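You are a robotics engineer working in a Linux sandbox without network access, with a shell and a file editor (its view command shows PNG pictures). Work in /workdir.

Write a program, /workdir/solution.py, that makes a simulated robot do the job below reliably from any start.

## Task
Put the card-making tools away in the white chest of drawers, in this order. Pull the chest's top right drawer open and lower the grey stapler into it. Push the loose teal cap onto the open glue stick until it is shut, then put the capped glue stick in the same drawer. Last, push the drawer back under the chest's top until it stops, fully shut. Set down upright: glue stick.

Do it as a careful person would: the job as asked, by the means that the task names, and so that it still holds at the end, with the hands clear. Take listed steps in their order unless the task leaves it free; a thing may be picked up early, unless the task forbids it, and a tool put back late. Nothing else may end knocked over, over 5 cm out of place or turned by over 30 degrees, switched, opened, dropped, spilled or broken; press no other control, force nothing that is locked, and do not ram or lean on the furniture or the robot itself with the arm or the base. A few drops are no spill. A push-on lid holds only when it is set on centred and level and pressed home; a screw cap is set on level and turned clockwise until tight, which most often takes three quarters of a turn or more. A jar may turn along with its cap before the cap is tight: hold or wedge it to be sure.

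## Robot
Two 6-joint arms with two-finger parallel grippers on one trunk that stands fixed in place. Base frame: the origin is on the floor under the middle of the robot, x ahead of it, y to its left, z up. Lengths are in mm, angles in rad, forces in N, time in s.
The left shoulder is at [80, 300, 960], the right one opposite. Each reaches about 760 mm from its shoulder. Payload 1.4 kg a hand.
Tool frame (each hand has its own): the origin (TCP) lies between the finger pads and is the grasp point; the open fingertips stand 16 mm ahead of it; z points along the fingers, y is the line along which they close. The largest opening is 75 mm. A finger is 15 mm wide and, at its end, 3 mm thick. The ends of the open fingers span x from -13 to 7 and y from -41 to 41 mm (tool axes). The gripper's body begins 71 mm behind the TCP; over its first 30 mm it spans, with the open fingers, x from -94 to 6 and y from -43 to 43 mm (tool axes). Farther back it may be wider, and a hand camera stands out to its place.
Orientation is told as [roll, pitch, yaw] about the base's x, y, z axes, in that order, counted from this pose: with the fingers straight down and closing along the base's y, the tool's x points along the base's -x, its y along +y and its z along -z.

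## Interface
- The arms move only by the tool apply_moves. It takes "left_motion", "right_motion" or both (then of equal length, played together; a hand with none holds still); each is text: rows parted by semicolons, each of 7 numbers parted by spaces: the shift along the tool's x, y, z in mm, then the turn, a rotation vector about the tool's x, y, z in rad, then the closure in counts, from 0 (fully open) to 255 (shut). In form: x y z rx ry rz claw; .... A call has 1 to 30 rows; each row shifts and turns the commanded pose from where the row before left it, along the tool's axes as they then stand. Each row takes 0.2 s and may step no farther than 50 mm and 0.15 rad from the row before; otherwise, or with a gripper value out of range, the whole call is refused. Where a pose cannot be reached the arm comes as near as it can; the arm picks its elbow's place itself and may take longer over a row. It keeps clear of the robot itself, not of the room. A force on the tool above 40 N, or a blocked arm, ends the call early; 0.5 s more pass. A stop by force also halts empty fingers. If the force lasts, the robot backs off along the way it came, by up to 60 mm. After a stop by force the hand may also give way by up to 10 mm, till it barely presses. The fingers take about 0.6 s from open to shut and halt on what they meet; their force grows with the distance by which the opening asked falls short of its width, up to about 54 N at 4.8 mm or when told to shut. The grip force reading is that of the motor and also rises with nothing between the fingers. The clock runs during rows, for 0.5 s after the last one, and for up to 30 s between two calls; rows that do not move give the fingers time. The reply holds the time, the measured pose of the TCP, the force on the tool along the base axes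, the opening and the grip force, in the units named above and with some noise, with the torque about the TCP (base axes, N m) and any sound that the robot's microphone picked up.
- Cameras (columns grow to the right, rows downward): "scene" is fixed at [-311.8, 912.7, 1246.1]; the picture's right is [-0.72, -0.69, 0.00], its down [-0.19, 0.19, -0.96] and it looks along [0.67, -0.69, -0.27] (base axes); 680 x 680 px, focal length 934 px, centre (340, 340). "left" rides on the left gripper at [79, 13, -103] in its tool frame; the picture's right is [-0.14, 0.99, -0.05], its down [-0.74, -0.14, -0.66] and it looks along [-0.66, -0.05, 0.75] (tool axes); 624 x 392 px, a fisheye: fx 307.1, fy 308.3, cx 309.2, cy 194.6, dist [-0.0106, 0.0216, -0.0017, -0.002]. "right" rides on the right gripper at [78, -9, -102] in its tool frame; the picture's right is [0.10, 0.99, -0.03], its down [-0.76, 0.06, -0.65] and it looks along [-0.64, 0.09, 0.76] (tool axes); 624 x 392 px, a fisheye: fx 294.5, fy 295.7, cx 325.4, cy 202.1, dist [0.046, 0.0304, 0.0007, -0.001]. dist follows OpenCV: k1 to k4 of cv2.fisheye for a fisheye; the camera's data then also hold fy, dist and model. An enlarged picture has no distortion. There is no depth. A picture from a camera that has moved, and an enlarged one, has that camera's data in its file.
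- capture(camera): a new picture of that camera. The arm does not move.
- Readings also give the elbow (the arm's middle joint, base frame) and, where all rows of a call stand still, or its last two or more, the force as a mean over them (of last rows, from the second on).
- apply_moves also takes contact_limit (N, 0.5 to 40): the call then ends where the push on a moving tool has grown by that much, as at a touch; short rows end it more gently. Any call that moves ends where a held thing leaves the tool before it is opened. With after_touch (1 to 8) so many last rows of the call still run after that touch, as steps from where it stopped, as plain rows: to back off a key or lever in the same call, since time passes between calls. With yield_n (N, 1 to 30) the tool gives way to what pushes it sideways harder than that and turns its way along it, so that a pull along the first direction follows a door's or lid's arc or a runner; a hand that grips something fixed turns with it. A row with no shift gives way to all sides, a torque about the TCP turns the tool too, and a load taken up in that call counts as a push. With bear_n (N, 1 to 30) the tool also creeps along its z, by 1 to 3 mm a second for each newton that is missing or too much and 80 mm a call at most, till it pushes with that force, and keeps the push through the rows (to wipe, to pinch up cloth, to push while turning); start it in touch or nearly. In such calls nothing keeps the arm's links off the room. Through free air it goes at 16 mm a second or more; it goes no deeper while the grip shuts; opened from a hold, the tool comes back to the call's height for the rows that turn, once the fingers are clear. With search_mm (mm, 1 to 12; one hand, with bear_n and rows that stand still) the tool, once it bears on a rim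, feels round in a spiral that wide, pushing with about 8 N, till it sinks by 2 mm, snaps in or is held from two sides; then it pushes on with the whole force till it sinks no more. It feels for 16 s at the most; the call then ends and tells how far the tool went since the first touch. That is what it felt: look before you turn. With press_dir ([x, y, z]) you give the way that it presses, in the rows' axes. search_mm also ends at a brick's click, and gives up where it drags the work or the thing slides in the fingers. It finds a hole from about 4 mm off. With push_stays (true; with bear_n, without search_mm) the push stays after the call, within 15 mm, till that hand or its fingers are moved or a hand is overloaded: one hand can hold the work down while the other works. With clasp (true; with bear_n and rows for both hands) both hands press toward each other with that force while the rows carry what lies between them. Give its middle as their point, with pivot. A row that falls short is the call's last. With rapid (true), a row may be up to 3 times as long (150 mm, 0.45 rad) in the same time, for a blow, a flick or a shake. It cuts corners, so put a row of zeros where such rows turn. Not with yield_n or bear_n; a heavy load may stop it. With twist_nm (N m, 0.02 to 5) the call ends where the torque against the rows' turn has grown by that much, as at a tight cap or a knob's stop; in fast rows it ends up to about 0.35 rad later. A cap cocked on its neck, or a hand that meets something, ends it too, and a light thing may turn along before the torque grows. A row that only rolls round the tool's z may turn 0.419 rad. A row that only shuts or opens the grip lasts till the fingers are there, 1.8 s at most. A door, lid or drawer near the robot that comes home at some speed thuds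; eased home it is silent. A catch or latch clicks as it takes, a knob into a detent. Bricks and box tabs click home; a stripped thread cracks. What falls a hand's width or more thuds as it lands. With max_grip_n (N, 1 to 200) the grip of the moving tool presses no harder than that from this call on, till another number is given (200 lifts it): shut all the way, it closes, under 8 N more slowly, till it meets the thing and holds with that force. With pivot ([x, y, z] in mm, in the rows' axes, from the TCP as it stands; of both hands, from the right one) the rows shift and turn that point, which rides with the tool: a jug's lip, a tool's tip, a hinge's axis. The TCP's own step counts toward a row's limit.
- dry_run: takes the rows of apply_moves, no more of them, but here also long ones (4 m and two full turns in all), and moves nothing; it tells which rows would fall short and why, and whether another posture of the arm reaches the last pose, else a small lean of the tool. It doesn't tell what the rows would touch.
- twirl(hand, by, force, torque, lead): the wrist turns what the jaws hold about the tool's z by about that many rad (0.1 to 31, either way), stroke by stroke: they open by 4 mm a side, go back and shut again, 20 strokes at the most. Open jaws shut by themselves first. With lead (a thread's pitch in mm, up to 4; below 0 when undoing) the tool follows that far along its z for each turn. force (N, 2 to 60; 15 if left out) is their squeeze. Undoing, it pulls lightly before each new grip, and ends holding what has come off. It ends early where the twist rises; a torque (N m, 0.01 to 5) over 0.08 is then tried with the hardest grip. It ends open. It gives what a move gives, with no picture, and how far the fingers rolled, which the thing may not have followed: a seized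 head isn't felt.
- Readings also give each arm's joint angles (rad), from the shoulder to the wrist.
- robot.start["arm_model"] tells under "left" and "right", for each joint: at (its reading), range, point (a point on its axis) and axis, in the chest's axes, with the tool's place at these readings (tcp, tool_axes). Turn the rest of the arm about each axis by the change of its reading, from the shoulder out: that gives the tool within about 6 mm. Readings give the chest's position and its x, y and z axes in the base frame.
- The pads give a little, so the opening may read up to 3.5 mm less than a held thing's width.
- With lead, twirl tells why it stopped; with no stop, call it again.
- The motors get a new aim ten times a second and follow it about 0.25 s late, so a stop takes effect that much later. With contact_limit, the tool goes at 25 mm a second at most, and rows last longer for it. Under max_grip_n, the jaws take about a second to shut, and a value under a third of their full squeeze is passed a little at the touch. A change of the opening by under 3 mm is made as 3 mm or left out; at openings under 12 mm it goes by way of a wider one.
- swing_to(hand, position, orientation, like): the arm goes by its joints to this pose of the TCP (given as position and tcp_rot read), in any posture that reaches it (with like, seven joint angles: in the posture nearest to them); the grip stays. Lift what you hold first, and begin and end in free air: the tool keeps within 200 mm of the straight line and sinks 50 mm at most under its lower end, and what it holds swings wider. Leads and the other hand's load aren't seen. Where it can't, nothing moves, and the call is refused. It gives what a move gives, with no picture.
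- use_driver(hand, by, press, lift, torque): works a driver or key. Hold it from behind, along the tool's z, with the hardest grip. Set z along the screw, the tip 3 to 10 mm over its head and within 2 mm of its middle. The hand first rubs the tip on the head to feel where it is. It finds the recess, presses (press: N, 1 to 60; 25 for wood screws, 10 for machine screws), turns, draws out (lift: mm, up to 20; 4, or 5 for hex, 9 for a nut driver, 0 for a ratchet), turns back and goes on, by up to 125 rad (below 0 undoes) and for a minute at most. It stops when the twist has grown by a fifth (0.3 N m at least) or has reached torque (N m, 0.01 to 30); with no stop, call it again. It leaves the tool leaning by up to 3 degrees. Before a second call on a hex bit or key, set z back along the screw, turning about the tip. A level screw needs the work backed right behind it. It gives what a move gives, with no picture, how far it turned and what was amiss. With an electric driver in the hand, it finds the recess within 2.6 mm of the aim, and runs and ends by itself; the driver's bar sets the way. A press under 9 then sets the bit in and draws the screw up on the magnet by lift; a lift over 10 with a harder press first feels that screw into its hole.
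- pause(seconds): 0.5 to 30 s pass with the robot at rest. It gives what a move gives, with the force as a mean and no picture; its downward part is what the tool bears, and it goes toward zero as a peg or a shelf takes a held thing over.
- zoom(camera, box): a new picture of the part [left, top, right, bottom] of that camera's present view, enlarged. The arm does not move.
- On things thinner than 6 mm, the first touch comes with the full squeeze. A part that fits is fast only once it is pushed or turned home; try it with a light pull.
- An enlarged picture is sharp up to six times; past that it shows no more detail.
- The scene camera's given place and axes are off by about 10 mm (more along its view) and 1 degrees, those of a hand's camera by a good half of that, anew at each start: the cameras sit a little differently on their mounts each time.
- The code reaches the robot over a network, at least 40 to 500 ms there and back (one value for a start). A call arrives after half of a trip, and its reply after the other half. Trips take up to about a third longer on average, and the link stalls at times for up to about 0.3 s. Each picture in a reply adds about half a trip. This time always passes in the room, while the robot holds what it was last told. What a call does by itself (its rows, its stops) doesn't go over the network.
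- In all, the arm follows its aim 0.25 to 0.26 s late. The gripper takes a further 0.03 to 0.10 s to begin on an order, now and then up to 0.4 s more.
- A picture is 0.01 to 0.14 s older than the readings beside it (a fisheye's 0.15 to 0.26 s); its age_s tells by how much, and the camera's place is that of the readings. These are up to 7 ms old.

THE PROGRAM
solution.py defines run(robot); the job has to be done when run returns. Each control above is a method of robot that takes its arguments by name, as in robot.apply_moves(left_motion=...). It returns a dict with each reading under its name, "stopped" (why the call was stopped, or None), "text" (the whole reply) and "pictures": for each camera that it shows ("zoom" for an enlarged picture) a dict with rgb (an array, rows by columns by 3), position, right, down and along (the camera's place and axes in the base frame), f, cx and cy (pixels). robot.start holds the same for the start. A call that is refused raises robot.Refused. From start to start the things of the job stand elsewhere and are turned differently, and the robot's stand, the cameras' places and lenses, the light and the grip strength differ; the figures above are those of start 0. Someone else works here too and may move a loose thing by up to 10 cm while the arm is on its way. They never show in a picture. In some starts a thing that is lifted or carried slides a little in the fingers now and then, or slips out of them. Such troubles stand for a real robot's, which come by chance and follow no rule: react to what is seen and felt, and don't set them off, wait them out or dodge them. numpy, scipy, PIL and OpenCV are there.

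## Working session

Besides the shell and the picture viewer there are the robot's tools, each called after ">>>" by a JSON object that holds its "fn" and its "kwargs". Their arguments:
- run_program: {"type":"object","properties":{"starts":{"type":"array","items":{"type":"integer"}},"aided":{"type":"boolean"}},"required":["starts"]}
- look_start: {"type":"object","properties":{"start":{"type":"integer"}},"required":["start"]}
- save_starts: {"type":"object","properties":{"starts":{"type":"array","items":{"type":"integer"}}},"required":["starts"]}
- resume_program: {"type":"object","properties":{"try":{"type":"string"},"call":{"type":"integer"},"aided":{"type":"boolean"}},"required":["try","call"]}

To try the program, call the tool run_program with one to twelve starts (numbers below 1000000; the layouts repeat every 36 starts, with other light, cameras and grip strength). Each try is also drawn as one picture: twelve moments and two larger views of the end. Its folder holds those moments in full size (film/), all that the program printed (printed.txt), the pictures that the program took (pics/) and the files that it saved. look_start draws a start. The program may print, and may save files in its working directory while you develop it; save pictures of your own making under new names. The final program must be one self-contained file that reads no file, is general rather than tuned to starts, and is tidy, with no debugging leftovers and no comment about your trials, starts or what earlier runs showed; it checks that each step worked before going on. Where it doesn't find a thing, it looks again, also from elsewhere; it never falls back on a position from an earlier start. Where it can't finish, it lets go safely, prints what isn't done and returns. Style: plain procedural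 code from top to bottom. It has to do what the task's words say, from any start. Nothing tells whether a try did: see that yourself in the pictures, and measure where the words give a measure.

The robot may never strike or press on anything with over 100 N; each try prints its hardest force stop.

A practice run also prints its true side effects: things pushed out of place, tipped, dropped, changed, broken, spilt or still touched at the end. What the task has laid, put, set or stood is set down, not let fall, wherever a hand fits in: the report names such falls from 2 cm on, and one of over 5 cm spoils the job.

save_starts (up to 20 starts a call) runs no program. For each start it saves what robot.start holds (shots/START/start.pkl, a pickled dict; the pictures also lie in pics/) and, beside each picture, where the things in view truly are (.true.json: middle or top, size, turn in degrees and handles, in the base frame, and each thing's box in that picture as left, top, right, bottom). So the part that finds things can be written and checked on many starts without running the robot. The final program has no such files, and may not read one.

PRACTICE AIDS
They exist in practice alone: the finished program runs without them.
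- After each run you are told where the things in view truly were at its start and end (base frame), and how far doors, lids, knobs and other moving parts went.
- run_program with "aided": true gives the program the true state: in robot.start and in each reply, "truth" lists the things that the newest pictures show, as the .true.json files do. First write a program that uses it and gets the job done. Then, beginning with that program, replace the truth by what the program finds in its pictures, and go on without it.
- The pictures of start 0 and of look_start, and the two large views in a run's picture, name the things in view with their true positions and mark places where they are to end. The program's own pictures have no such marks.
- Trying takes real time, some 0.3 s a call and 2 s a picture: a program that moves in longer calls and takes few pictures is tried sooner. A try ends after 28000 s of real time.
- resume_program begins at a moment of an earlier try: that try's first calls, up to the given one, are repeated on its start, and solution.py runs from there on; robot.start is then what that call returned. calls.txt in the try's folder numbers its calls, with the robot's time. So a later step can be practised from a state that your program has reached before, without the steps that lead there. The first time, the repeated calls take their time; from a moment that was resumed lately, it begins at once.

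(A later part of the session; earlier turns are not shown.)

View /workdir/v.png

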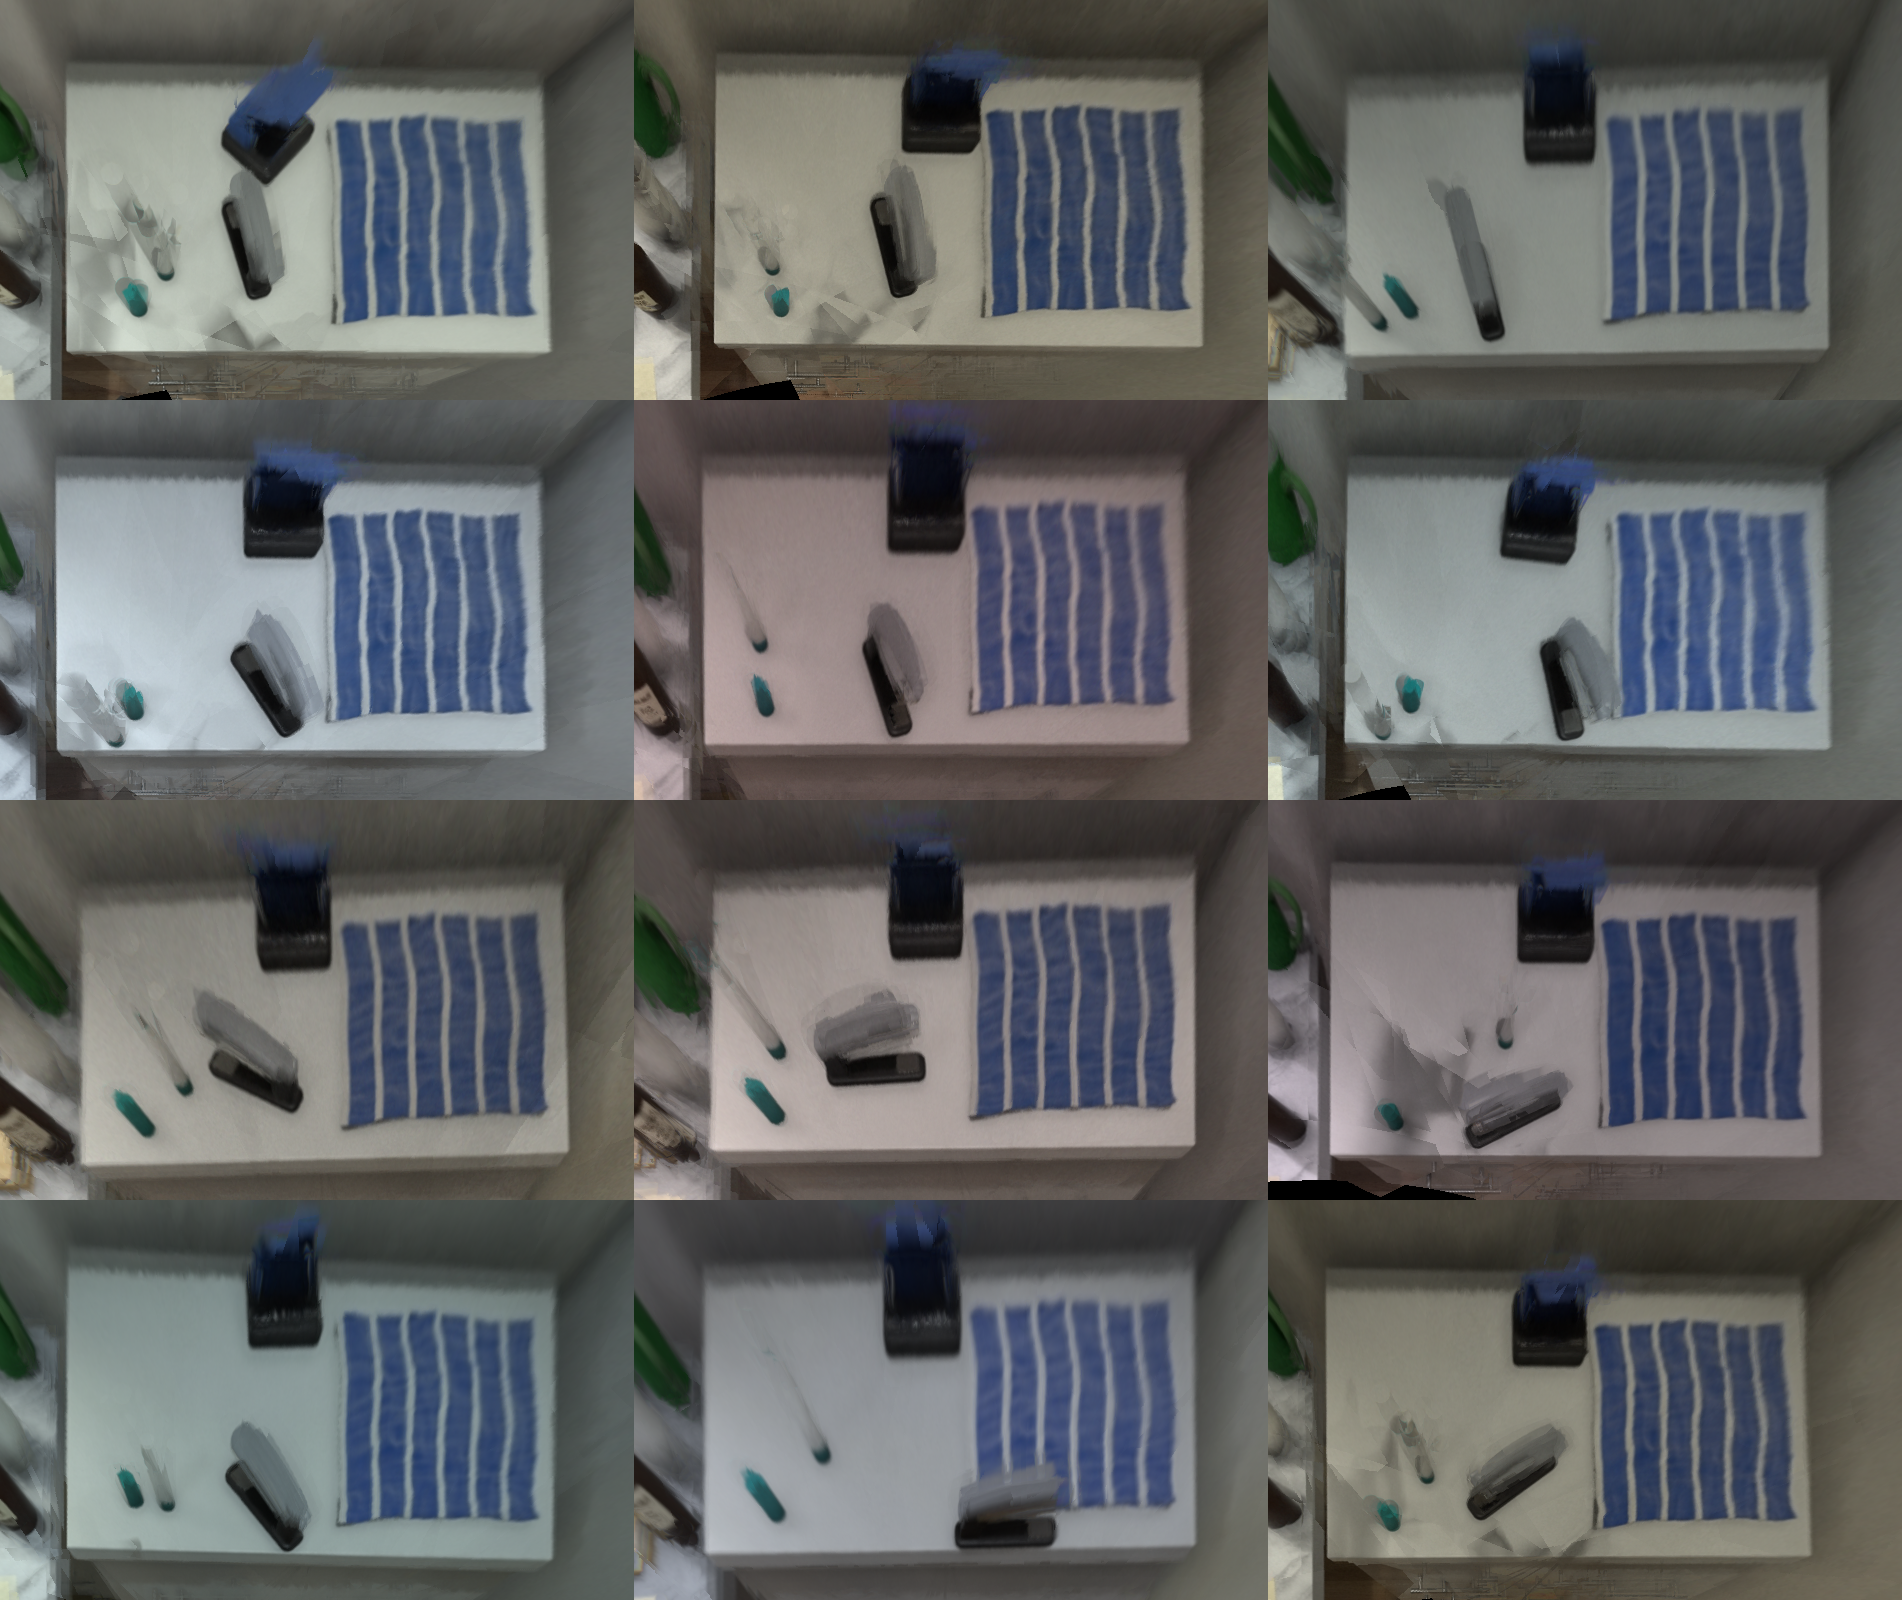

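```bash
cd /workdir && ls && ls src dev runs | head -120 && cat src/a_core.py
```

```text
dev
pics
runs
sheet_a.png
sheet_b.png
sheet_l.png
sheet_r.png
shots
solution.py
src
start0
tab.py
v.png
v2.png
dev:
base0.py
cal1.pkl
cal13.pkl
cal15.pkl
cal2.pkl
cal20.pkl
cal22.pkl
cal25.pkl
cal26.pkl
cal46.pkl
cal5.pkl
cal8.pkl
cal9.pkl
e1.py
e2.py
e3.py
kin.py
load.py
sheet.py
t1.py
t10.py
t11.py
t2.py
t3.py
t4.py
t5.py
t6.py
t7.py
t8.py
t9.py
t9b.py
tab2.py
util.py

runs:
002_start1
005_start1
006_start1
006_start46
006_start8
007_start1
007_start13
007_start15
007_start2
007_start20
007_start22
007_start25
007_start26
007_start46
007_start5
007_start8
007_start9

src:
a_core.py
b_camera.py
dev_note.py
from types import SimpleNamespace

import cv2
import numpy as np
from scipy import ndimage
from scipy.optimize import least_squares
from scipy.spatial.transform import Rotation

UP = np.array([0.0, 0.0, 1.0])
DOWN = np.diag([-1.0, 1.0, -1.0])  # the tool's axes with the fingers straight down
JOINTS = [0, 1, 3, 4, 5, 6]  # the readings that belong to real joints


class Failed(Exception):
    """A step of the job could not be done."""


# ---------------------------------------------------------------- kinematics

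def turn(vector):
    return Rotation.from_rotvec(vector).as_matrix()


def turn_of(matrix):
    return Rotation.from_matrix(matrix).as_rotvec()


def unit(v):
    return v / np.linalg.norm(v, axis=-1, keepdims=True)


def attitude(heading, tilt, spin=0.0, lean=0.0):
    """Tool axes: fingers tilted from straight down toward the heading, leant aside, then spun."""
    heading, tilt, spin, lean = np.broadcast_arrays(heading, tilt, spin, lean)
    outer = Rotation.from_euler('ZXY', np.stack([heading, lean, -tilt], -1)).as_matrix()
    return outer @ DOWN @ turn(spin[..., None] * UP)


def new_arm(robot, side):
    """All that is known of one arm: its model, its last readings and what it was last told."""
    start = robot.start
    model = start['arm_model'][side]
    trunk, origin = np.array(start['chest axes']), np.array(start['chest position'])
    arm = SimpleNamespace(
        robot=robot, side=side, reply=start, claw=0,
        at=np.array(model['at'])[JOINTS], limits=np.array(model['range'])[JOINTS].T,
        points=np.array(model['point'])[JOINTS] @ trunk + origin,
        axes=unit(np.array(model['axis'])[JOINTS] @ trunk),
        tcp=np.array(model['tcp']) @ trunk + origin,
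        tool=turn(turn_of((np.array(model['tool_axes']) @ trunk).T)),
        offsets=np.zeros(6), sag=np.zeros(6))
    arm.told = arm.at.copy()
    picture = start['pictures'][side]
    arm.stated_mount = (arm.tool.T @ (picture['position'] - arm.tcp), arm.tool.T @ camera_axes(picture))
    arm.mount = arm.stated_mount
    return arm


def camera_axes(picture):
    return turn(turn_of(np.c_[picture['right'], picture['down'], picture['along']]))


def forward(arm, joints):
    """TCP, tool axes, joint points and joint axes for joint angles (any leading shape)."""
    joints = np.asarray(joints, float)
    angles = joints.reshape(-1, 6) - arm.at
    rot, shift = np.tile(np.eye(3), (len(angles), 1, 1)), np.zeros((len(angles), 3))
    points, axes = [], []
    for point, axis, angle in zip(arm.points, arm.axes, angles.T):
        points.append(rot @ point + shift)
        axes.append(rot @ axis)
        rot = rot @ turn(angle[:, None] * axis)
        shift = points[-1] - rot @ point
    parts = rot @ arm.tcp + shift, rot @ arm.tool, np.stack(points, 1), np.stack(axes, 1)
    return [part.reshape(joints.shape[:-1] + part.shape[1:]) for part in parts]


def inverse(arm, places, tools):
    """Joint angles for poses (any leading shape) and the angle left to the nearest limit (-1: no way)."""
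    shape = np.broadcast_shapes(np.shape(places)[:-1], np.shape(tools)[:-2])
    places = np.broadcast_to(places, shape + (3,)).reshape(-1, 3)
    tools = np.broadcast_to(tools, shape + (3, 3)).reshape(-1, 3, 3)
    joints = np.tile([0.0, 0.5, 1.4, 0.5, np.pi / 2, 0.0], (len(places), 1))
    wrist = places + tools @ WRIST - arm.points[0]
    joints[:, 0] = np.arctan2(wrist[:, 1], wrist[:, 0]) * arm.axes[0, 2]
    busy = np.arange(len(places))
    for _ in range(25):
        tcp, tool, points, axes = forward(arm, joints[busy])
        miss = np.c_[places[busy] - tcp, 200 * turn_of(tools[busy] @ tool.swapaxes(1, 2))]
        rates = np.concatenate([np.cross(axes, tcp[:, None] - points), 200 * axes], 2)
        step = np.linalg.solve(rates @ rates.swapaxes(1, 2) + 9 * np.eye(6), rates @ miss[..., None])[..., 0]
        step /= np.maximum(1, np.abs(step).max(1, keepdims=True) / 0.5)
        joints[busy] = np.clip(joints[busy] + step, *arm.limits)
        busy = busy[np.linalg.norm(miss, axis=1) > 0.02]
        if not len(busy):
            break
    spare = np.minimum(joints - arm.limits[0], arm.limits[1] - joints).min(1)
    spare = np.minimum(spare, joints[:, 2] - ELBOW_STRAIGHT)
    spare[busy] = -1
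    return joints.reshape(shape + (6,)), spare.reshape(shape)


WRIST = np.array([-44.0, 0.0, -166.0])  # where the last two joint axes meet, in tool axes
ELBOW_STRAIGHT = 0.35


def reading(arm, name):
    return np.array(arm.reply[f'{arm.side}_{name}'])


def joints_now(arm):
    """The joints' true angles: as read, plus the calibrated offsets."""
    tool = Rotation.from_euler('xyz', reading(arm, 'tcp_rot')).as_matrix() @ DOWN
    return inverse(arm, reading(arm, 'position'), tool)[0] + arm.offsets


def pose_now(arm):
    return forward(arm, joints_now(arm))[:2]


# ---------------------------------------------------------------- motion

def send(arm, aims, **options):
    """Play motor aims, one a row. Returns why the arm stopped early, or None."""
    aims = np.clip(aims, arm.limits[0] + 0.005, arm.limits[1] - 0.005)
    for first in range(0, len(aims), 30):
        part = np.vstack([arm.told, aims[first:first + 30]])
        places, tools = forward(arm, part)[:2]
        back = tools[:-1].swapaxes(1, 2)
        rows = np.c_[(back @ np.diff(places, axis=0)[..., None])[..., 0], turn_of(back @ tools[1:])]
        text = '; '.join(' '.join(f'{v:.5f}' for v in row) + f' {arm.claw}' for row in rows)
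        arm.reply = arm.robot.apply_moves(**{f'{arm.side}_motion': text}, **options)
        arm.told = part[-1]
        if arm.reply['stopped']:
            arm.told = joints_now(arm) - arm.offsets
            return arm.reply['stopped']
    return None


def between(arm, start, end, step=30.0):
    """Joint angles from start to end, close enough together to be rows."""
    places, tools = forward(arm, np.linspace(start, end, 11))[:2]
    far = np.linalg.norm(np.diff(places, axis=0), axis=1).max() / step
    wide = np.linalg.norm(turn_of(tools[:-1].swapaxes(1, 2) @ tools[1:]), axis=1).max() / (step / 250)
    return np.linspace(start, end, int(10 * max(far, wide)) + 2)[1:]
```

```bash
cd /workdir && cat src/b_camera.py src/dev_note.py dev/e3.py dev/load.py dev/util.py dev/sheet.py
```

```text
# ---------------------------------------------------------------- cameras

def as_view(arm, picture):
    """A hand camera's picture, with the joint readings and the opening that it was taken at."""
    tool = camera_axes(picture) @ arm.stated_mount[1].T
    read = inverse(arm, picture['position'] - tool @ arm.stated_mount[0], tool)[0]
    view = SimpleNamespace(
        rgb=picture['rgb'], read=read, opening=float(reading(arm, 'grip_width')), dist=picture.get('dist'),
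        focal=np.array([picture['f'], picture.get('fy', picture['f'])]),
        centre=np.array([picture['cx'], picture['cy']]) - 0.5)
    view.place, view.axes = camera_pose(arm, read)
    view.free = free_of_gripper(arm, view)
    return view


def camera_pose(arm, read):
    place, tool = forward(arm, read + arm.offsets)[:2]
    return place + tool @ arm.mount[0], tool @ arm.mount[1]


def tool_in(arm, view):
    """The TCP and the tool's axes that belong to a view's camera pose."""
    tool = view.axes @ arm.mount[1].T
    return view.place - tool @ arm.mount[0], tool


def project(view, points):
    """Pixels of points in space; what lies behind the camera comes out far off the picture."""
    local = (points - view.place) @ view.axes
    aside = np.maximum(np.linalg.norm(local[..., :2], axis=-1, keepdims=True), 1e-9)
    angle = np.arctan2(aside, local[..., 2:])
    if view.dist is None:
        radius = np.tan(np.minimum(angle, 1.5))
    else:
        radius = np.where(angle < 1.3, angle * np.polyval(np.r_[view.dist[::-1], 1], angle ** 2), 3 * angle)
    return local[..., :2] / aside * radius * view.focal + view.centre


def sight_lines(view, pixels):
    """Unit rays through pixels, in the camera's own axes."""
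    flat = (np.asarray(pixels, float) - view.centre) / view.focal
    radius = np.maximum(np.linalg.norm(flat, axis=-1, keepdims=True), 1e-9)
    angle = np.arctan(radius)
    if view.dist is not None:
        for _ in range(12):
            angle = radius / np.polyval(np.r_[view.dist[::-1], 1], angle ** 2)
    return np.concatenate([flat / radius * np.sin(angle), np.cos(angle)], -1)


def free_of_gripper(arm, view):
    """The pixels that show the room, not the fingers, the gripper's body or the rim of the lens."""
    place, tool = tool_in(arm, view)
    half = view.opening / 2
    solids = [[(x, y, z) for x in (-94, 10) for y in (-48, 48) for z in (-62, -95)]]
    for side in (-1, 1):
        tip = [(x, side * (half + y), 18) for x in (-9, 9) for y in (-2, 5)]
        root = [(x, side * (half + y), -66) for x, y in ((9, -2), (9, 32), (-94, -2), (-94, 12))]
        solids.append(tip + root)
    free = np.ones(view.rgb.shape[:2], np.uint8)
    for corners in map(np.array, solids):
        share = np.linspace(0, 1, 7)[:, None, None, None]
        filled = (corners[:, None] * share + corners * (1 - share)).reshape(-1, 3)
        cv2.fillConvexPoly(free, cv2.convexHull(project(view, place + filled @ tool.T).astype(np.int32)), 0)
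    if view.dist is not None:
        rows, columns = np.indices(free.shape)
        free[np.hypot(columns - view.centre[0], rows - view.centre[1]) > 1.04 * view.focal[0]] = 0
    return free


def sample(image, pixels, outside=0.0):
    return ndimage.map_coordinates(image, [pixels[..., 1], pixels[..., 0]], float, order=1, cval=outside)


def is_free(view, pixels):
    return sample(view.free, pixels) > 0.99


def look(arm):
    return as_view(arm, arm.robot.capture(camera=arm.side)['pictures'][arm.side])


# ---------------------------------------------------------------- self-calibration

def features(view):
    """Rays and descriptions of the picture's distinct spots."""
    grey = cv2.cvtColor(view.rgb, cv2.COLOR_RGB2GRAY)
    grey = (255 * np.clip(grey / np.percentile(grey, 99.5), 0, 1) ** 0.7).astype(np.uint8)
    finder = cv2.SIFT_create(700, contrastThreshold=0.012, edgeThreshold=7, enable_precise_upscale=True)
    spots, looks = finder.detectAndCompute(grey, cv2.erode(view.free, np.ones((21, 21), np.uint8)))
    if len(spots) < 2:
        return np.zeros((0, 3)), np.zeros((0, 128))
    return sight_lines(view, [spot.pt for spot in spots]), unit(np.sqrt(looks))


def ray_gap(place_a, ray_a, place_b, ray_b):
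    """The angle by which two rays miss each other."""
    base = unit(place_b - place_a)
    across_a, across_b = np.cross(base, ray_a), np.cross(base, ray_b)
    return (across_a * ray_b).sum(-1) / np.sqrt((across_a ** 2).sum(-1) + (across_b ** 2).sum(-1))


def match_features(views, found, gate):
    """Pairs of spots that look alike and whose rays nearly meet: view numbers and rays of both."""
    pairs = []
    for a, (rays_a, looks_a) in enumerate(found):
        for b, (rays_b, looks_b) in enumerate(found[:a]):
            if min(len(rays_a), len(rays_b)) < 2:
                continue
            unlike = np.sqrt(np.maximum(2 - 2 * looks_a @ looks_b.T, 0))
            best, second = np.partition(unlike, 1, axis=1)[:, :2].T
            i, k = np.arange(len(best)), unlike.argmin(1)
            gap = ray_gap(views[a].place, rays_a @ views[a].axes.T, views[b].place, rays_b[k] @ views[b].axes.T)
            good = (best < 0.8 * second) & (best < 0.5) & (unlike.argmin(0)[k] == i) & (np.abs(gap) < gate)
            pairs.append((np.full(good.sum(), a), rays_a[good], np.full(good.sum(), b), rays_b[k[good]]))
    return [np.concatenate(part) for part in zip(*pairs)]


def fingertip_rays(arm, views):
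    """Rays to the two open fingertips: they stay dark in every view while the room passes behind them."""
    view = views[0]
    place, tool = tool_in(arm, view)
    grey = np.percentile([v.rgb.mean(2) for v in views], 80, axis=0)
    grid = np.stack(np.meshgrid(*[np.arange(-45, 45, 0.25)] * 2), -1)
    rays = []
    for tip in FINGERTIPS:
        end, inside = project(view, place + np.array([tip, tip * [1, 1.05, -0.8]]) @ tool.T)
        patch = sample(grey, end + grid)
        dark = ndimage.label(patch < 0.65 * np.percentile(patch, 2) + 0.35 * np.median(patch))[0]
        pixels = end + grid[dark == np.bincount(dark[dark > 0]).argmax()]
        ahead = pixels @ unit(end - inside)
        rays.append(sight_lines(view, pixels[ahead > ahead.max() - view.focal[0] / 80].mean(0)))
    return np.array(rays)


FINGERTIPS = np.array([[5.0, -39.1, 14.0], [5.0, 39.1, 14.0]])


def calibrate(arm, views):
    """Find the joints' offsets and the camera's mount that make the views agree. True if they do."""
    found = [features(view) for view in views]
    tips = fingertip_rays(arm, views)
    read = np.array([view.read for view in views])
    play = np.tile([0.0015, 0.001, 0.001, 0.002, 0.002, 0.002], len(views))
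    spread = np.r_[0.01, 0.01, 0.04, 0.04, 0.06, [8.0] * 3, [0.007] * 3, play]

    def gaps(values, pairs):
        error = values * spread
        arm.offsets = np.r_[0, error[:5]]
        arm.mount = (arm.stated_mount[0] + error[5:8], turn(error[8:11]) @ arm.stated_mount[1])
        places, axes = camera_pose(arm, read + error[11:].reshape(-1, 6))
        for view, place, axis in zip(views, places, axes):
            view.place, view.axes = place, axis
        a, rays_a, b, rays_b = pairs
        return ray_gap(places[a], np.einsum('nij,nj->ni', axes[a], rays_a),
                       places[b], np.einsum('nij,nj->ni', axes[b], rays_b))

    def cost(values, pairs, noise):
        gap = gaps(values, pairs) / noise
        tip_gap = (unit(FINGERTIPS - arm.mount[0]) @ arm.mount[1] - tips).ravel() / 0.0015
        return np.r_[np.sign(gap) * np.sqrt(np.log1p(gap ** 2)), tip_gap, values]

    values = np.zeros(len(spread))
    for gate, noise in ((0.15, 0.01), (0.03, 0.003), (0.006, 0.0015)):
        pairs = match_features(views, found, gate)
        values = least_squares(cost, values, args=(pairs, noise), max_nfev=15).x
        left = np.abs(gaps(values, pairs))
    for view in views:
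        view.free = free_of_gripper(arm, view)
    note('calibrate', (left < 0.002).sum(), len(left), np.median(left) * 1000, np.degrees(arm.offsets), values[5:11], np.abs(values).max())  # DEV
    return (left < 0.002).sum() > 200 and np.abs(values).max() < 6


def note(*things):  # DEV
    text = ' '.join(np.array2string(np.asarray(t), precision=2, suppress_small=True, max_line_width=300) if isinstance(t, (np.ndarray, float, np.floating)) else str(t) for t in things)  # DEV
    if globals().get('OFFLINE'): print(text)  # DEV
    else: open('notes.txt', 'a').write(text + '\n')  # DEV
import pickle
def run(robot):
    tr={t['name']:t for t in robot.start['truth']}
    g=np.array(tr['glue stick']['centre']);side='left' if g[1]>0 else 'right'
    arm=new_arm(robot,side);log=[('start',robot.start)]
    b=arm.points[0]*[1,1,0];a0=np.arctan2(*(g-b)[1::-1])
    p,R=pose_now(arm);az=np.arctan2(*(p-b)[1::-1])
    s=np.linspace(0,1,8)[1:,None]
    q,sp=inverse(arm,p+s*UP*max(0,1010-p[2]),turn(s*.35*np.array([np.sin(az),-np.cos(az),0]))@R)
    print(sp.min(),send(arm,q))
    pos=lambda a,r,z:b+[r*np.cos(a),r*np.sin(a),z]
    for da,r,z,dh,tilt,spin,lean in SURVEY:
        q,sp=inverse(arm,pos(a0+da,r,z),attitude(a0+da+dh,tilt,spin,lean))
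        st=send(arm,np.vstack([between(arm,arm.told,q),q,q]))
        if st or sp<0:print(st,sp)
        log.append(('go',dict(arm.reply,told=arm.told)))
        log.append(('v',robot.capture(camera=side)))
    if g[0] in (333,641):
      q,sp=inverse(arm,pos(a0-.7,430,980),attitude(a0-.7,.6))
      send(arm,np.vstack([between(arm,arm.told,q),q,q]))
      for d in [0,0,0,5,10,15,20,25,30,35,40,40,40,35,30,25,20,15,10,5,0,-5,-10,-15,-20,-20,-20]:
        send(arm,np.array([q+d/1000]*2));log.append(('step',dict(arm.reply,told=arm.told)))
      for d in [0,0,2,4,2,0,-2,-4,-4,10,0]:
        send(arm,np.array([q+d/1000+np.array([14,24,24,14,14,14])/1000*a*(-1)**k for k,a in enumerate(np.linspace(1,0,11)) for _ in (0,1)]));log.append(('dith',dict(arm.reply,told=arm.told)))
    pickle.dump(log,open('log.pkl','wb'))
SURVEY=[(.2,270,1040,0,.25,0,0),(.1,320,1120,0,.5,.3,0),(0,230,1010,0,.15,-.35,.2),(-.1,310,1050,0,.35,-.7,-.15),
(-.2,270,1070,0,.3,0,-.35),(-.3,220,1020,0,.25,.6,0),(-.4,310,1080,0,.4,.5,.35),(-.55,260,1010,0,.15,0,.3),(-.7,280,1110,0,.45,-.4,.1),(-.8,300,1020,0,.3,-.6,0),(-.9,270,1030,0,.2,0,0),(-.9,310,1070,0,.4,-.2,.4)]
from util import *
import time
OFFLINE=True
for f in sorted(glob.glob('/workdir/src/*.py')): exec(compile(open(f).read(),f,'exec'))
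SV=[1,2,5,8,9,13,15,20,22,25,26,46]
def survey_log(n,run='007'):
    L=pickle.load(open(f'/workdir/runs/{run}_start{n}/log.pkl','rb'))
    side=[list(r['pictures'])[0] for t,r in L if t=='v'][0]
    arm=new_arm(SimpleNamespace(start=L[0][1]),side)
    return arm,[as_view(arm,r['pictures'][side]) for t,r in L if t=='v']
def calibrated(n):
    f=f'/workdir/dev/cal{n}.pkl'
    if not os.path.exists(f):
        arm,views=survey_log(n);calibrate(arm,views);pickle.dump((arm,views),open(f,'wb'))
    return pickle.load(open(f,'rb'))
def draw(v,pts=(),k=2,col=(255,0,0),im=None,r=1,gain=1.3):
    if im is None: im=cv2.resize(np.clip(v.rgb*gain,0,255).astype(np.uint8),None,fx=k,fy=k,interpolation=cv2.INTER_CUBIC)
    if len(pts):
      for p in project(v,np.reshape(pts,(-1,3))):
        if abs(p).max()<5000:cv2.circle(im,tuple(np.round(((p+.5)*k-.5)*16).astype(int).tolist()),int(r*16),col,-1,cv2.LINE_AA,4)
    return im
import pickle,json,glob,os,sys,numpy as np,cv2
sys.path.insert(0,'/workdir/dev')
from kin import *
from sheet import sheet
np.set_printoptions(precision=2,suppress=True,linewidth=170)
def start(i): return pickle.load(open(f'/workdir/shots/{i}/start.pkl','rb'))
def truth(i):
    T={}
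    if not os.path.exists(f'/workdir/shots/{i}/start.pkl'): i=i%36 if i%36!=3 else 39
    for f in glob.glob(f'/workdir/shots/{i}/pics/*.true.json'):
        for t in json.load(open(f))['things']: T[t['name']]=t
    return T
def frame(i):
    """origin at handle; columns: right, inward, up"""
    T=truth(i);d=T['top right craft chest drawer']
    h=np.array(d['handles'][0])
    if 'top left craft chest drawer' in T:
        l=T['top left craft chest drawer'];u=h-l['handles'][0]+np.array(d['centre'])-l['centre']
    else: u=np.cross([0,0,1],d['axis'])
    u=u/np.linalg.norm(u)
    return h,np.c_[u,np.cross([0,0,1],u),[0,0,1]]
def camR(c): return np.c_[c['right'],c['down'],c['along']]
def ray(c,px):
    d=camR(c)@np.array([(px[0]-c['cx'])/c['f'],(px[1]-c['cy'])/c['f'],1]);return np.array(c['position']),d/np.linalg.norm(d)
def tri(rays):
    A=sum(np.eye(3)-np.outer(d,d) for o,d in rays);b=sum((np.eye(3)-np.outer(d,d))@o for o,d in rays)
    x=np.linalg.solve(A,b);return x,[round(np.linalg.norm(np.cross(x-o,d)),1) for o,d in rays]
ALL=[i if i!=3 else 39 for i in range(36)]
import sys,os
from PIL import Image, ImageDraw
def sheet(files,n,w,name='/workdir/v.png'):
    ims=[Image.open(f).convert('RGB') if isinstance(f,str) else Image.fromarray(f) for f in files]
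    ims=[im.resize((w,int(im.height*w/im.width)),Image.LANCZOS) for im in ims]
    hs=[max(im.height for im in ims[i:i+n]) for i in range(0,len(ims),n)]
    S=Image.new('RGB',(n*w,sum(hs)))
    for k,im in enumerate(ims):
        if isinstance(files[k],str): ImageDraw.Draw(im).text((3,3),os.path.basename(files[k])[:-4],fill=(255,255,0),font_size=14)
        S.paste(im,((k%n)*w,sum(hs[:k//n])))
    S.save(name)
if __name__=='__main__': sheet(sys.argv[3:],int(sys.argv[1]),int(sys.argv[2]))
```

```bash
cd /workdir && cat dev/t11.py dev/tab2.py; python dev/tab2.py; ls runs/007_start1 runs/007_start1/pics | head -50; python dev/sheet.py 3 624 runs/007_start1/pics/0*_left.png
```

```text
from load import *
import warnings;warnings.simplefilter('ignore')
ims=[]
for n in SV:
    t=time.time();arm,views=calibrated(n);h,F=frame(n)
    U,W=np.meshgrid(np.arange(-650,300,1.5),np.arange(550,-50,-1.5));P=h+np.stack([U,W,U*0+107],-1)@F.T
    S=[]
    for v in views:
        px=project(v,P).astype(np.float32);im=cv2.remap(v.rgb,px,None,cv2.INTER_LINEAR).astype(float);im[~is_free(v,px)]=np.nan;S.append(im)
    ims.append(np.nan_to_num(np.nanmedian(S,0)).astype(np.uint8))
sheet(ims,3,634)
import pickle,json,glob,os,numpy as np
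def truth(i):
    T={}
    for f in glob.glob(f'shots/{i}/pics/*.true.json'):
        for t in json.load(open(f))['things']: T[t['name']]=t
    return T
if __name__=='__main__':
  for i in sorted([int(x) for x in os.listdir('shots')],key=lambda i:(i%36,i)):
    try: s=pickle.load(open(f'shots/{i}/start.pkl','rb'))
    except: continue
    T=truth(i);d=T['top right craft chest drawer']
    h=np.array(d['handles'][0]);a=np.array(d['axis']);u=np.cross([0,0,1],a)
    b=np.array([60,300*np.sign(h[1]),0])
    def f(p):
        p=np.array(p);return '(u%4d v%4d r%3d az%4d)'%((p-h)@u,(p-h)@a,np.linalg.norm((p-b)[:2]),np.degrees(np.arctan2(*(p-b)[1::-1])))
    g=lambda n: f(T[n]['centre']) if n in T else '-'
    print(i,'ax',int(np.degrees(np.arctan2(-a[1],-a[0]))),'h',f(h)[13:],'base',f(b)[:12],'st',g('stapler'),int(T['stapler']['yaw']),'gl',g('glue stick'),int(T['glue stick']['size'][2]),'cap',g('glue stick cap'),T['stapler']['foot_top_z'][0]-h[2])
0 ax 46 h r454 az -15) base (u-399 v 214 st (u-262 v-113 r356 az  23) 55 gl (u-332 v-134 r356 az  35) 93 cap (u-434 v -79 r297 az  52) 106.0
36 ax 46 h r454 az -15) base (u-399 v 214 st (u-262 v-113 r356 az  23) 55 gl (u-332 v-134 r356 az  35) 93 cap (u-434 v -79 r297 az  52) 106.0
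72 ax 46 h r454 az -15) base (u-399 v 214 st (u-262 v-113 r356 az  23) 55 gl (u-332 v-134 r356 az  35) 93 cap (u-434 v -79 r297 az  52) 106.0
1 ax 48 h r494 az -16) base (u-447 v 209 st (u-276 v-178 r424 az  24) -115 gl (u-397 v-146 r359 az  40) 97 cap (u-438 v -93 r302 az  46) 107.0
37 ax 48 h r494 az -16) base (u-447 v 209 st (u-276 v-178 r424 az  24) -115 gl (u-397 v-146 r359 az  40) 97 cap (u-438 v -93 r302 az  46) 107.0
2 ax 51 h r494 az -12) base (u-441 v 218 st (u-281 v-168 r419 az  29) -114 gl (u-459 v-137 r357 az  54) 85 cap (u-446 v -76 r296 az  52) 106.0
39 ax 50 h r529 az   5) base (u-373 v 376 st (u-247 v-122 r513 az  36) -143 gl (u-317 v-101 r480 az  43) 85 cap (u-443 v -89 r471 az  58) 107.0
75 ax 50 h r529 az   5) base (u-373 v 376 st (u-247 v-122 r513 az  36) -143 gl (u-317 v-101 r480 az  43) 85 cap (u-443 v -89 r471 az  58) 107.0
4 ax 46 h r579 az -16) base (u-512 v 266 st (u-177 v -87 r488 az   2) -134 gl (u-492 v -65 r333 az  42) 84 cap (u-440 v -95 r369 az  34) 106.0
5 ax -51 h r491 az -72) base (u-170 v 463 st (u-331 v-115 r598 az -36) 143 gl (u-492 v -72 r621 az -20) 87 cap (u-445 v -91 r616 az -25) 107.0
41 ax -51 h r491 az -72) base (u-170 v 463 st (u-331 v-115 r598 az -36) 143 gl (u-492 v -72 r621 az -20) 87 cap (u-445 v -91 r616 az -25) 107.0
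6 ax -45 h r450 az -77) base (u-239 v 380 st (u-233 v -84 r466 az -46) -78 gl (u-402 v-133 r540 az -27) 92 cap (u-446 v -74 r501 az -20) 107.0
7 ax 39 h r524 az -17) base (u-440 v 285 st (u-300 v-133 r441 az  21) -76 gl (u-324 v -41 r347 az  20) 93 cap (u-439 v -69 r355 az  39) 107.0
8 ax 44 h r521 az -13) base (u-442 v 273 st (u-236 v-111 r437 az  16) -102 gl (u-459 v -42 r317 az  47) 92 cap (u-429 v -83 r358 az  42) 107.0
9 ax 44 h r554 az  -1) base (u-396 v 390 st (u-273 v-106 r509 az  30) 61 gl (u-464 v-173 r565 az  51) 86 cap (u-455 v -77 r469 az  51) 107.0
10 ax 43 h r499 az -19) base (u-443 v 225 st (u-269 v-133 r400 az  17) -10 gl (u-395 v-146 r375 az  36) 83 cap (u-449 v -75 r301 az  44) 107.0
11 ax 46 h r546 az   1) base (u-382 v 388 st (u-242 v-114 r523 az  30) -1 gl (u-363 v-165 r555 az  44) 96 cap (u-435 v -82 r475 az  52) 107.0
12 ax -39 h r452 az -67) base (u-214 v 395 st (u-285 v-124 r527 az -31) -107 gl (u-468 v -39 r506 az  -9) 87 cap - 107.0
48 ax -39 h r452 az -67) base (u-214 v 395 st (u-285 v-124 r527 az -31) -107 gl (u-468 v -39 r506 az  -9) 87 cap - 107.0
13 ax 38 h r561 az -25) base (u-506 v 247 st (u-223 v-105 r451 az   0) 51 gl (u-492 v -43 r289 az  36) 94 cap (u-450 v -85 r336 az  29) 106.0
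14 ax 48 h r582 az -15) base (u-527 v 255 st (u-237 v-125 r475 az  11) 82 gl (u-350 v -61 r360 az  19) 92 cap (u-456 v -81 r341 az  36) 107.0
15 ax -41 h r486 az -60) base (u-155 v 460 st (u-274 v-140 r612 az -30) -159 gl (u-384 v-135 r638 az -20) 89 cap - 106.0
51 ax -41 h r486 az -60) base (u-155 v 460 st (u-274 v-140 r612 az -30) -159 gl (u-384 v-135 r638 az -20) 89 cap - 106.0
16 ax 43 h r533 az -15) base (u-460 v 273 st (u-324 v-133 r427 az  24) -166 gl (u-429 v -41 r315 az  37) 94 cap (u-453 v -81 r353 az  42) 107.0
17 ax -44 h r434 az -65) base (u-155 v 404 st (u-190 v -93 r500 az -40) 124 gl (u-326 v-134 r567 az -27) 91 cap - 107.0
18 ax -42 h r489 az -65) base (u-185 v 452 st (u-267 v-108 r567 az -34) -95 gl (u-492 v-102 r635 az -14) 93 cap - 107.0
19 ax 43 h r518 az -11) base (u-424 v 301 st (u-217 v-145 r490 az  18) -112 gl (u-334 v-100 r410 az  30) 95 cap (u-446 v -87 r388 az  46) 106.0
20 ax -41 h r479 az -67) base (u-207 v 431 st (u-288 v-140 r577 az -33) 52 gl (u-441 v-176 r651 az -20) 94 cap - 107.0
21 ax -39 h r509 az -60) base (u-183 v 476 st (u-240 v -54 r533 az -33) -129 gl (u-227 v-102 r580 az -35) 85 cap - 107.0
22 ax 45 h r484 az -18) base (u-434 v 211 st (u-274 v -80 r334 az  16) -18 gl (u-284 v-195 r434 az  25) 85 cap (u-449 v -74 r286 az  48) 107.0
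23 ax -45 h r466 az -70) base (u-196 v 425 st (u-300 v-187 r619 az -36) 161 gl (u-371 v-104 r555 az -27) 90 cap - 107.0
24 ax 43 h r533 az -17) base (u-466 v 256 st (u-224 v-136 r462 az  12) -104 gl (u-442 v-188 r446 az  40) 87 cap (u-441 v -92 r350 az  39) 107.0
25 ax 87 h r515 az  43) base (u-358 v 370 st (u-258 v -89 r471 az  75) -52 gl (u-400 v -92 r464 az  92) 84 cap (u-447 v -96 r475 az  98) 106.0
26 ax -50 h r507 az -76) base (u-221 v 457 st (u -94 v -42 r515 az -64) 40 gl (u-367 v-167 r641 az -37) 95 cap (u-437 v -81 r579 az -28) 106.0
27 ax 44 h r557 az   0) base (u-390 v 394 st (u-275 v -77 r487 az  30) -41 gl (u-451 v-182 r581 az  50) 87 cap (u-447 v -78 r478 az  51) 107.0
28 ax -44 h r503 az -66) base (u-190 v 464 st (u-243 v-107 r576 az -39) 42 gl (u-275 v-173 r645 az -36) 95 cap - 107.0
29 ax 83 h r500 az  34) base (u-376 v 327 st (u-266 v-170 r511 az  70) -80 gl (u-395 v-185 r514 az  85) 97 cap (u-431 v -91 r424 az  90) 107.0
30 ax 41 h r516 az -14) base (u-428 v 288 st (u-327 v-119 r420 az  27) -35 gl (u-299 v-211 r516 az  26) 94 cap (u-457 v -86 r376 az  45) 107.0
31 ax 83 h r519 az  43) base (u-330 v 398 st (u-294 v -99 r501 az  78) 7 gl (u-401 v-124 r529 az  90) 89 cap (u-443 v -87 r500 az  96) 106.0
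32 ax 38 h r535 az -14) base (u-433 v 317 st (u-210 v-113 r483 az  11) -158 gl (u-359 v-216 r538 az  31) 87 cap (u-452 v -73 r390 az  41) 107.0
33 ax 43 h r538 az -19) base (u-483 v 242 st (u-270 v-105 r405 az  11) -145 gl (u-372 v-191 r445 az  28) 83 cap (u-459 v -84 r326 az  39) 107.0
34 ax 46 h r546 az -10) base (u-458 v 295 st (u-207 v-182 r541 az  18) -156 gl (u-307 v-180 r501 az  28) 86 cap (u-429 v -78 r376 az  41) 107.0
35 ax 42 h r512 az -15) base (u-430 v 277 st (u-244 v-146 r463 az  18) 115 gl (u-351 v-221 r505 az  33) 91 cap (u-443 v -88 r367 az  44) 107.0
runs/007_start1:
calls.txt
film
film.png
log.pkl
pics
printed.txt
solution.py

runs/007_start1/pics:
000_left.json
000_left.png
000_right.json
000_right.png
000_scene.json
000_scene.png
004_left.json
004_left.png
006_left.json
006_left.png
009_left.json
009_left.png
011_left.json
011_left.png
014_left.json
014_left.png
016_left.json
016_left.png
019_left.json
019_left.png
021_left.json
021_left.png
024_left.json
024_left.png
026_left.json
026_left.png
029_left.json
029_left.png
031_left.json
031_left.png
```

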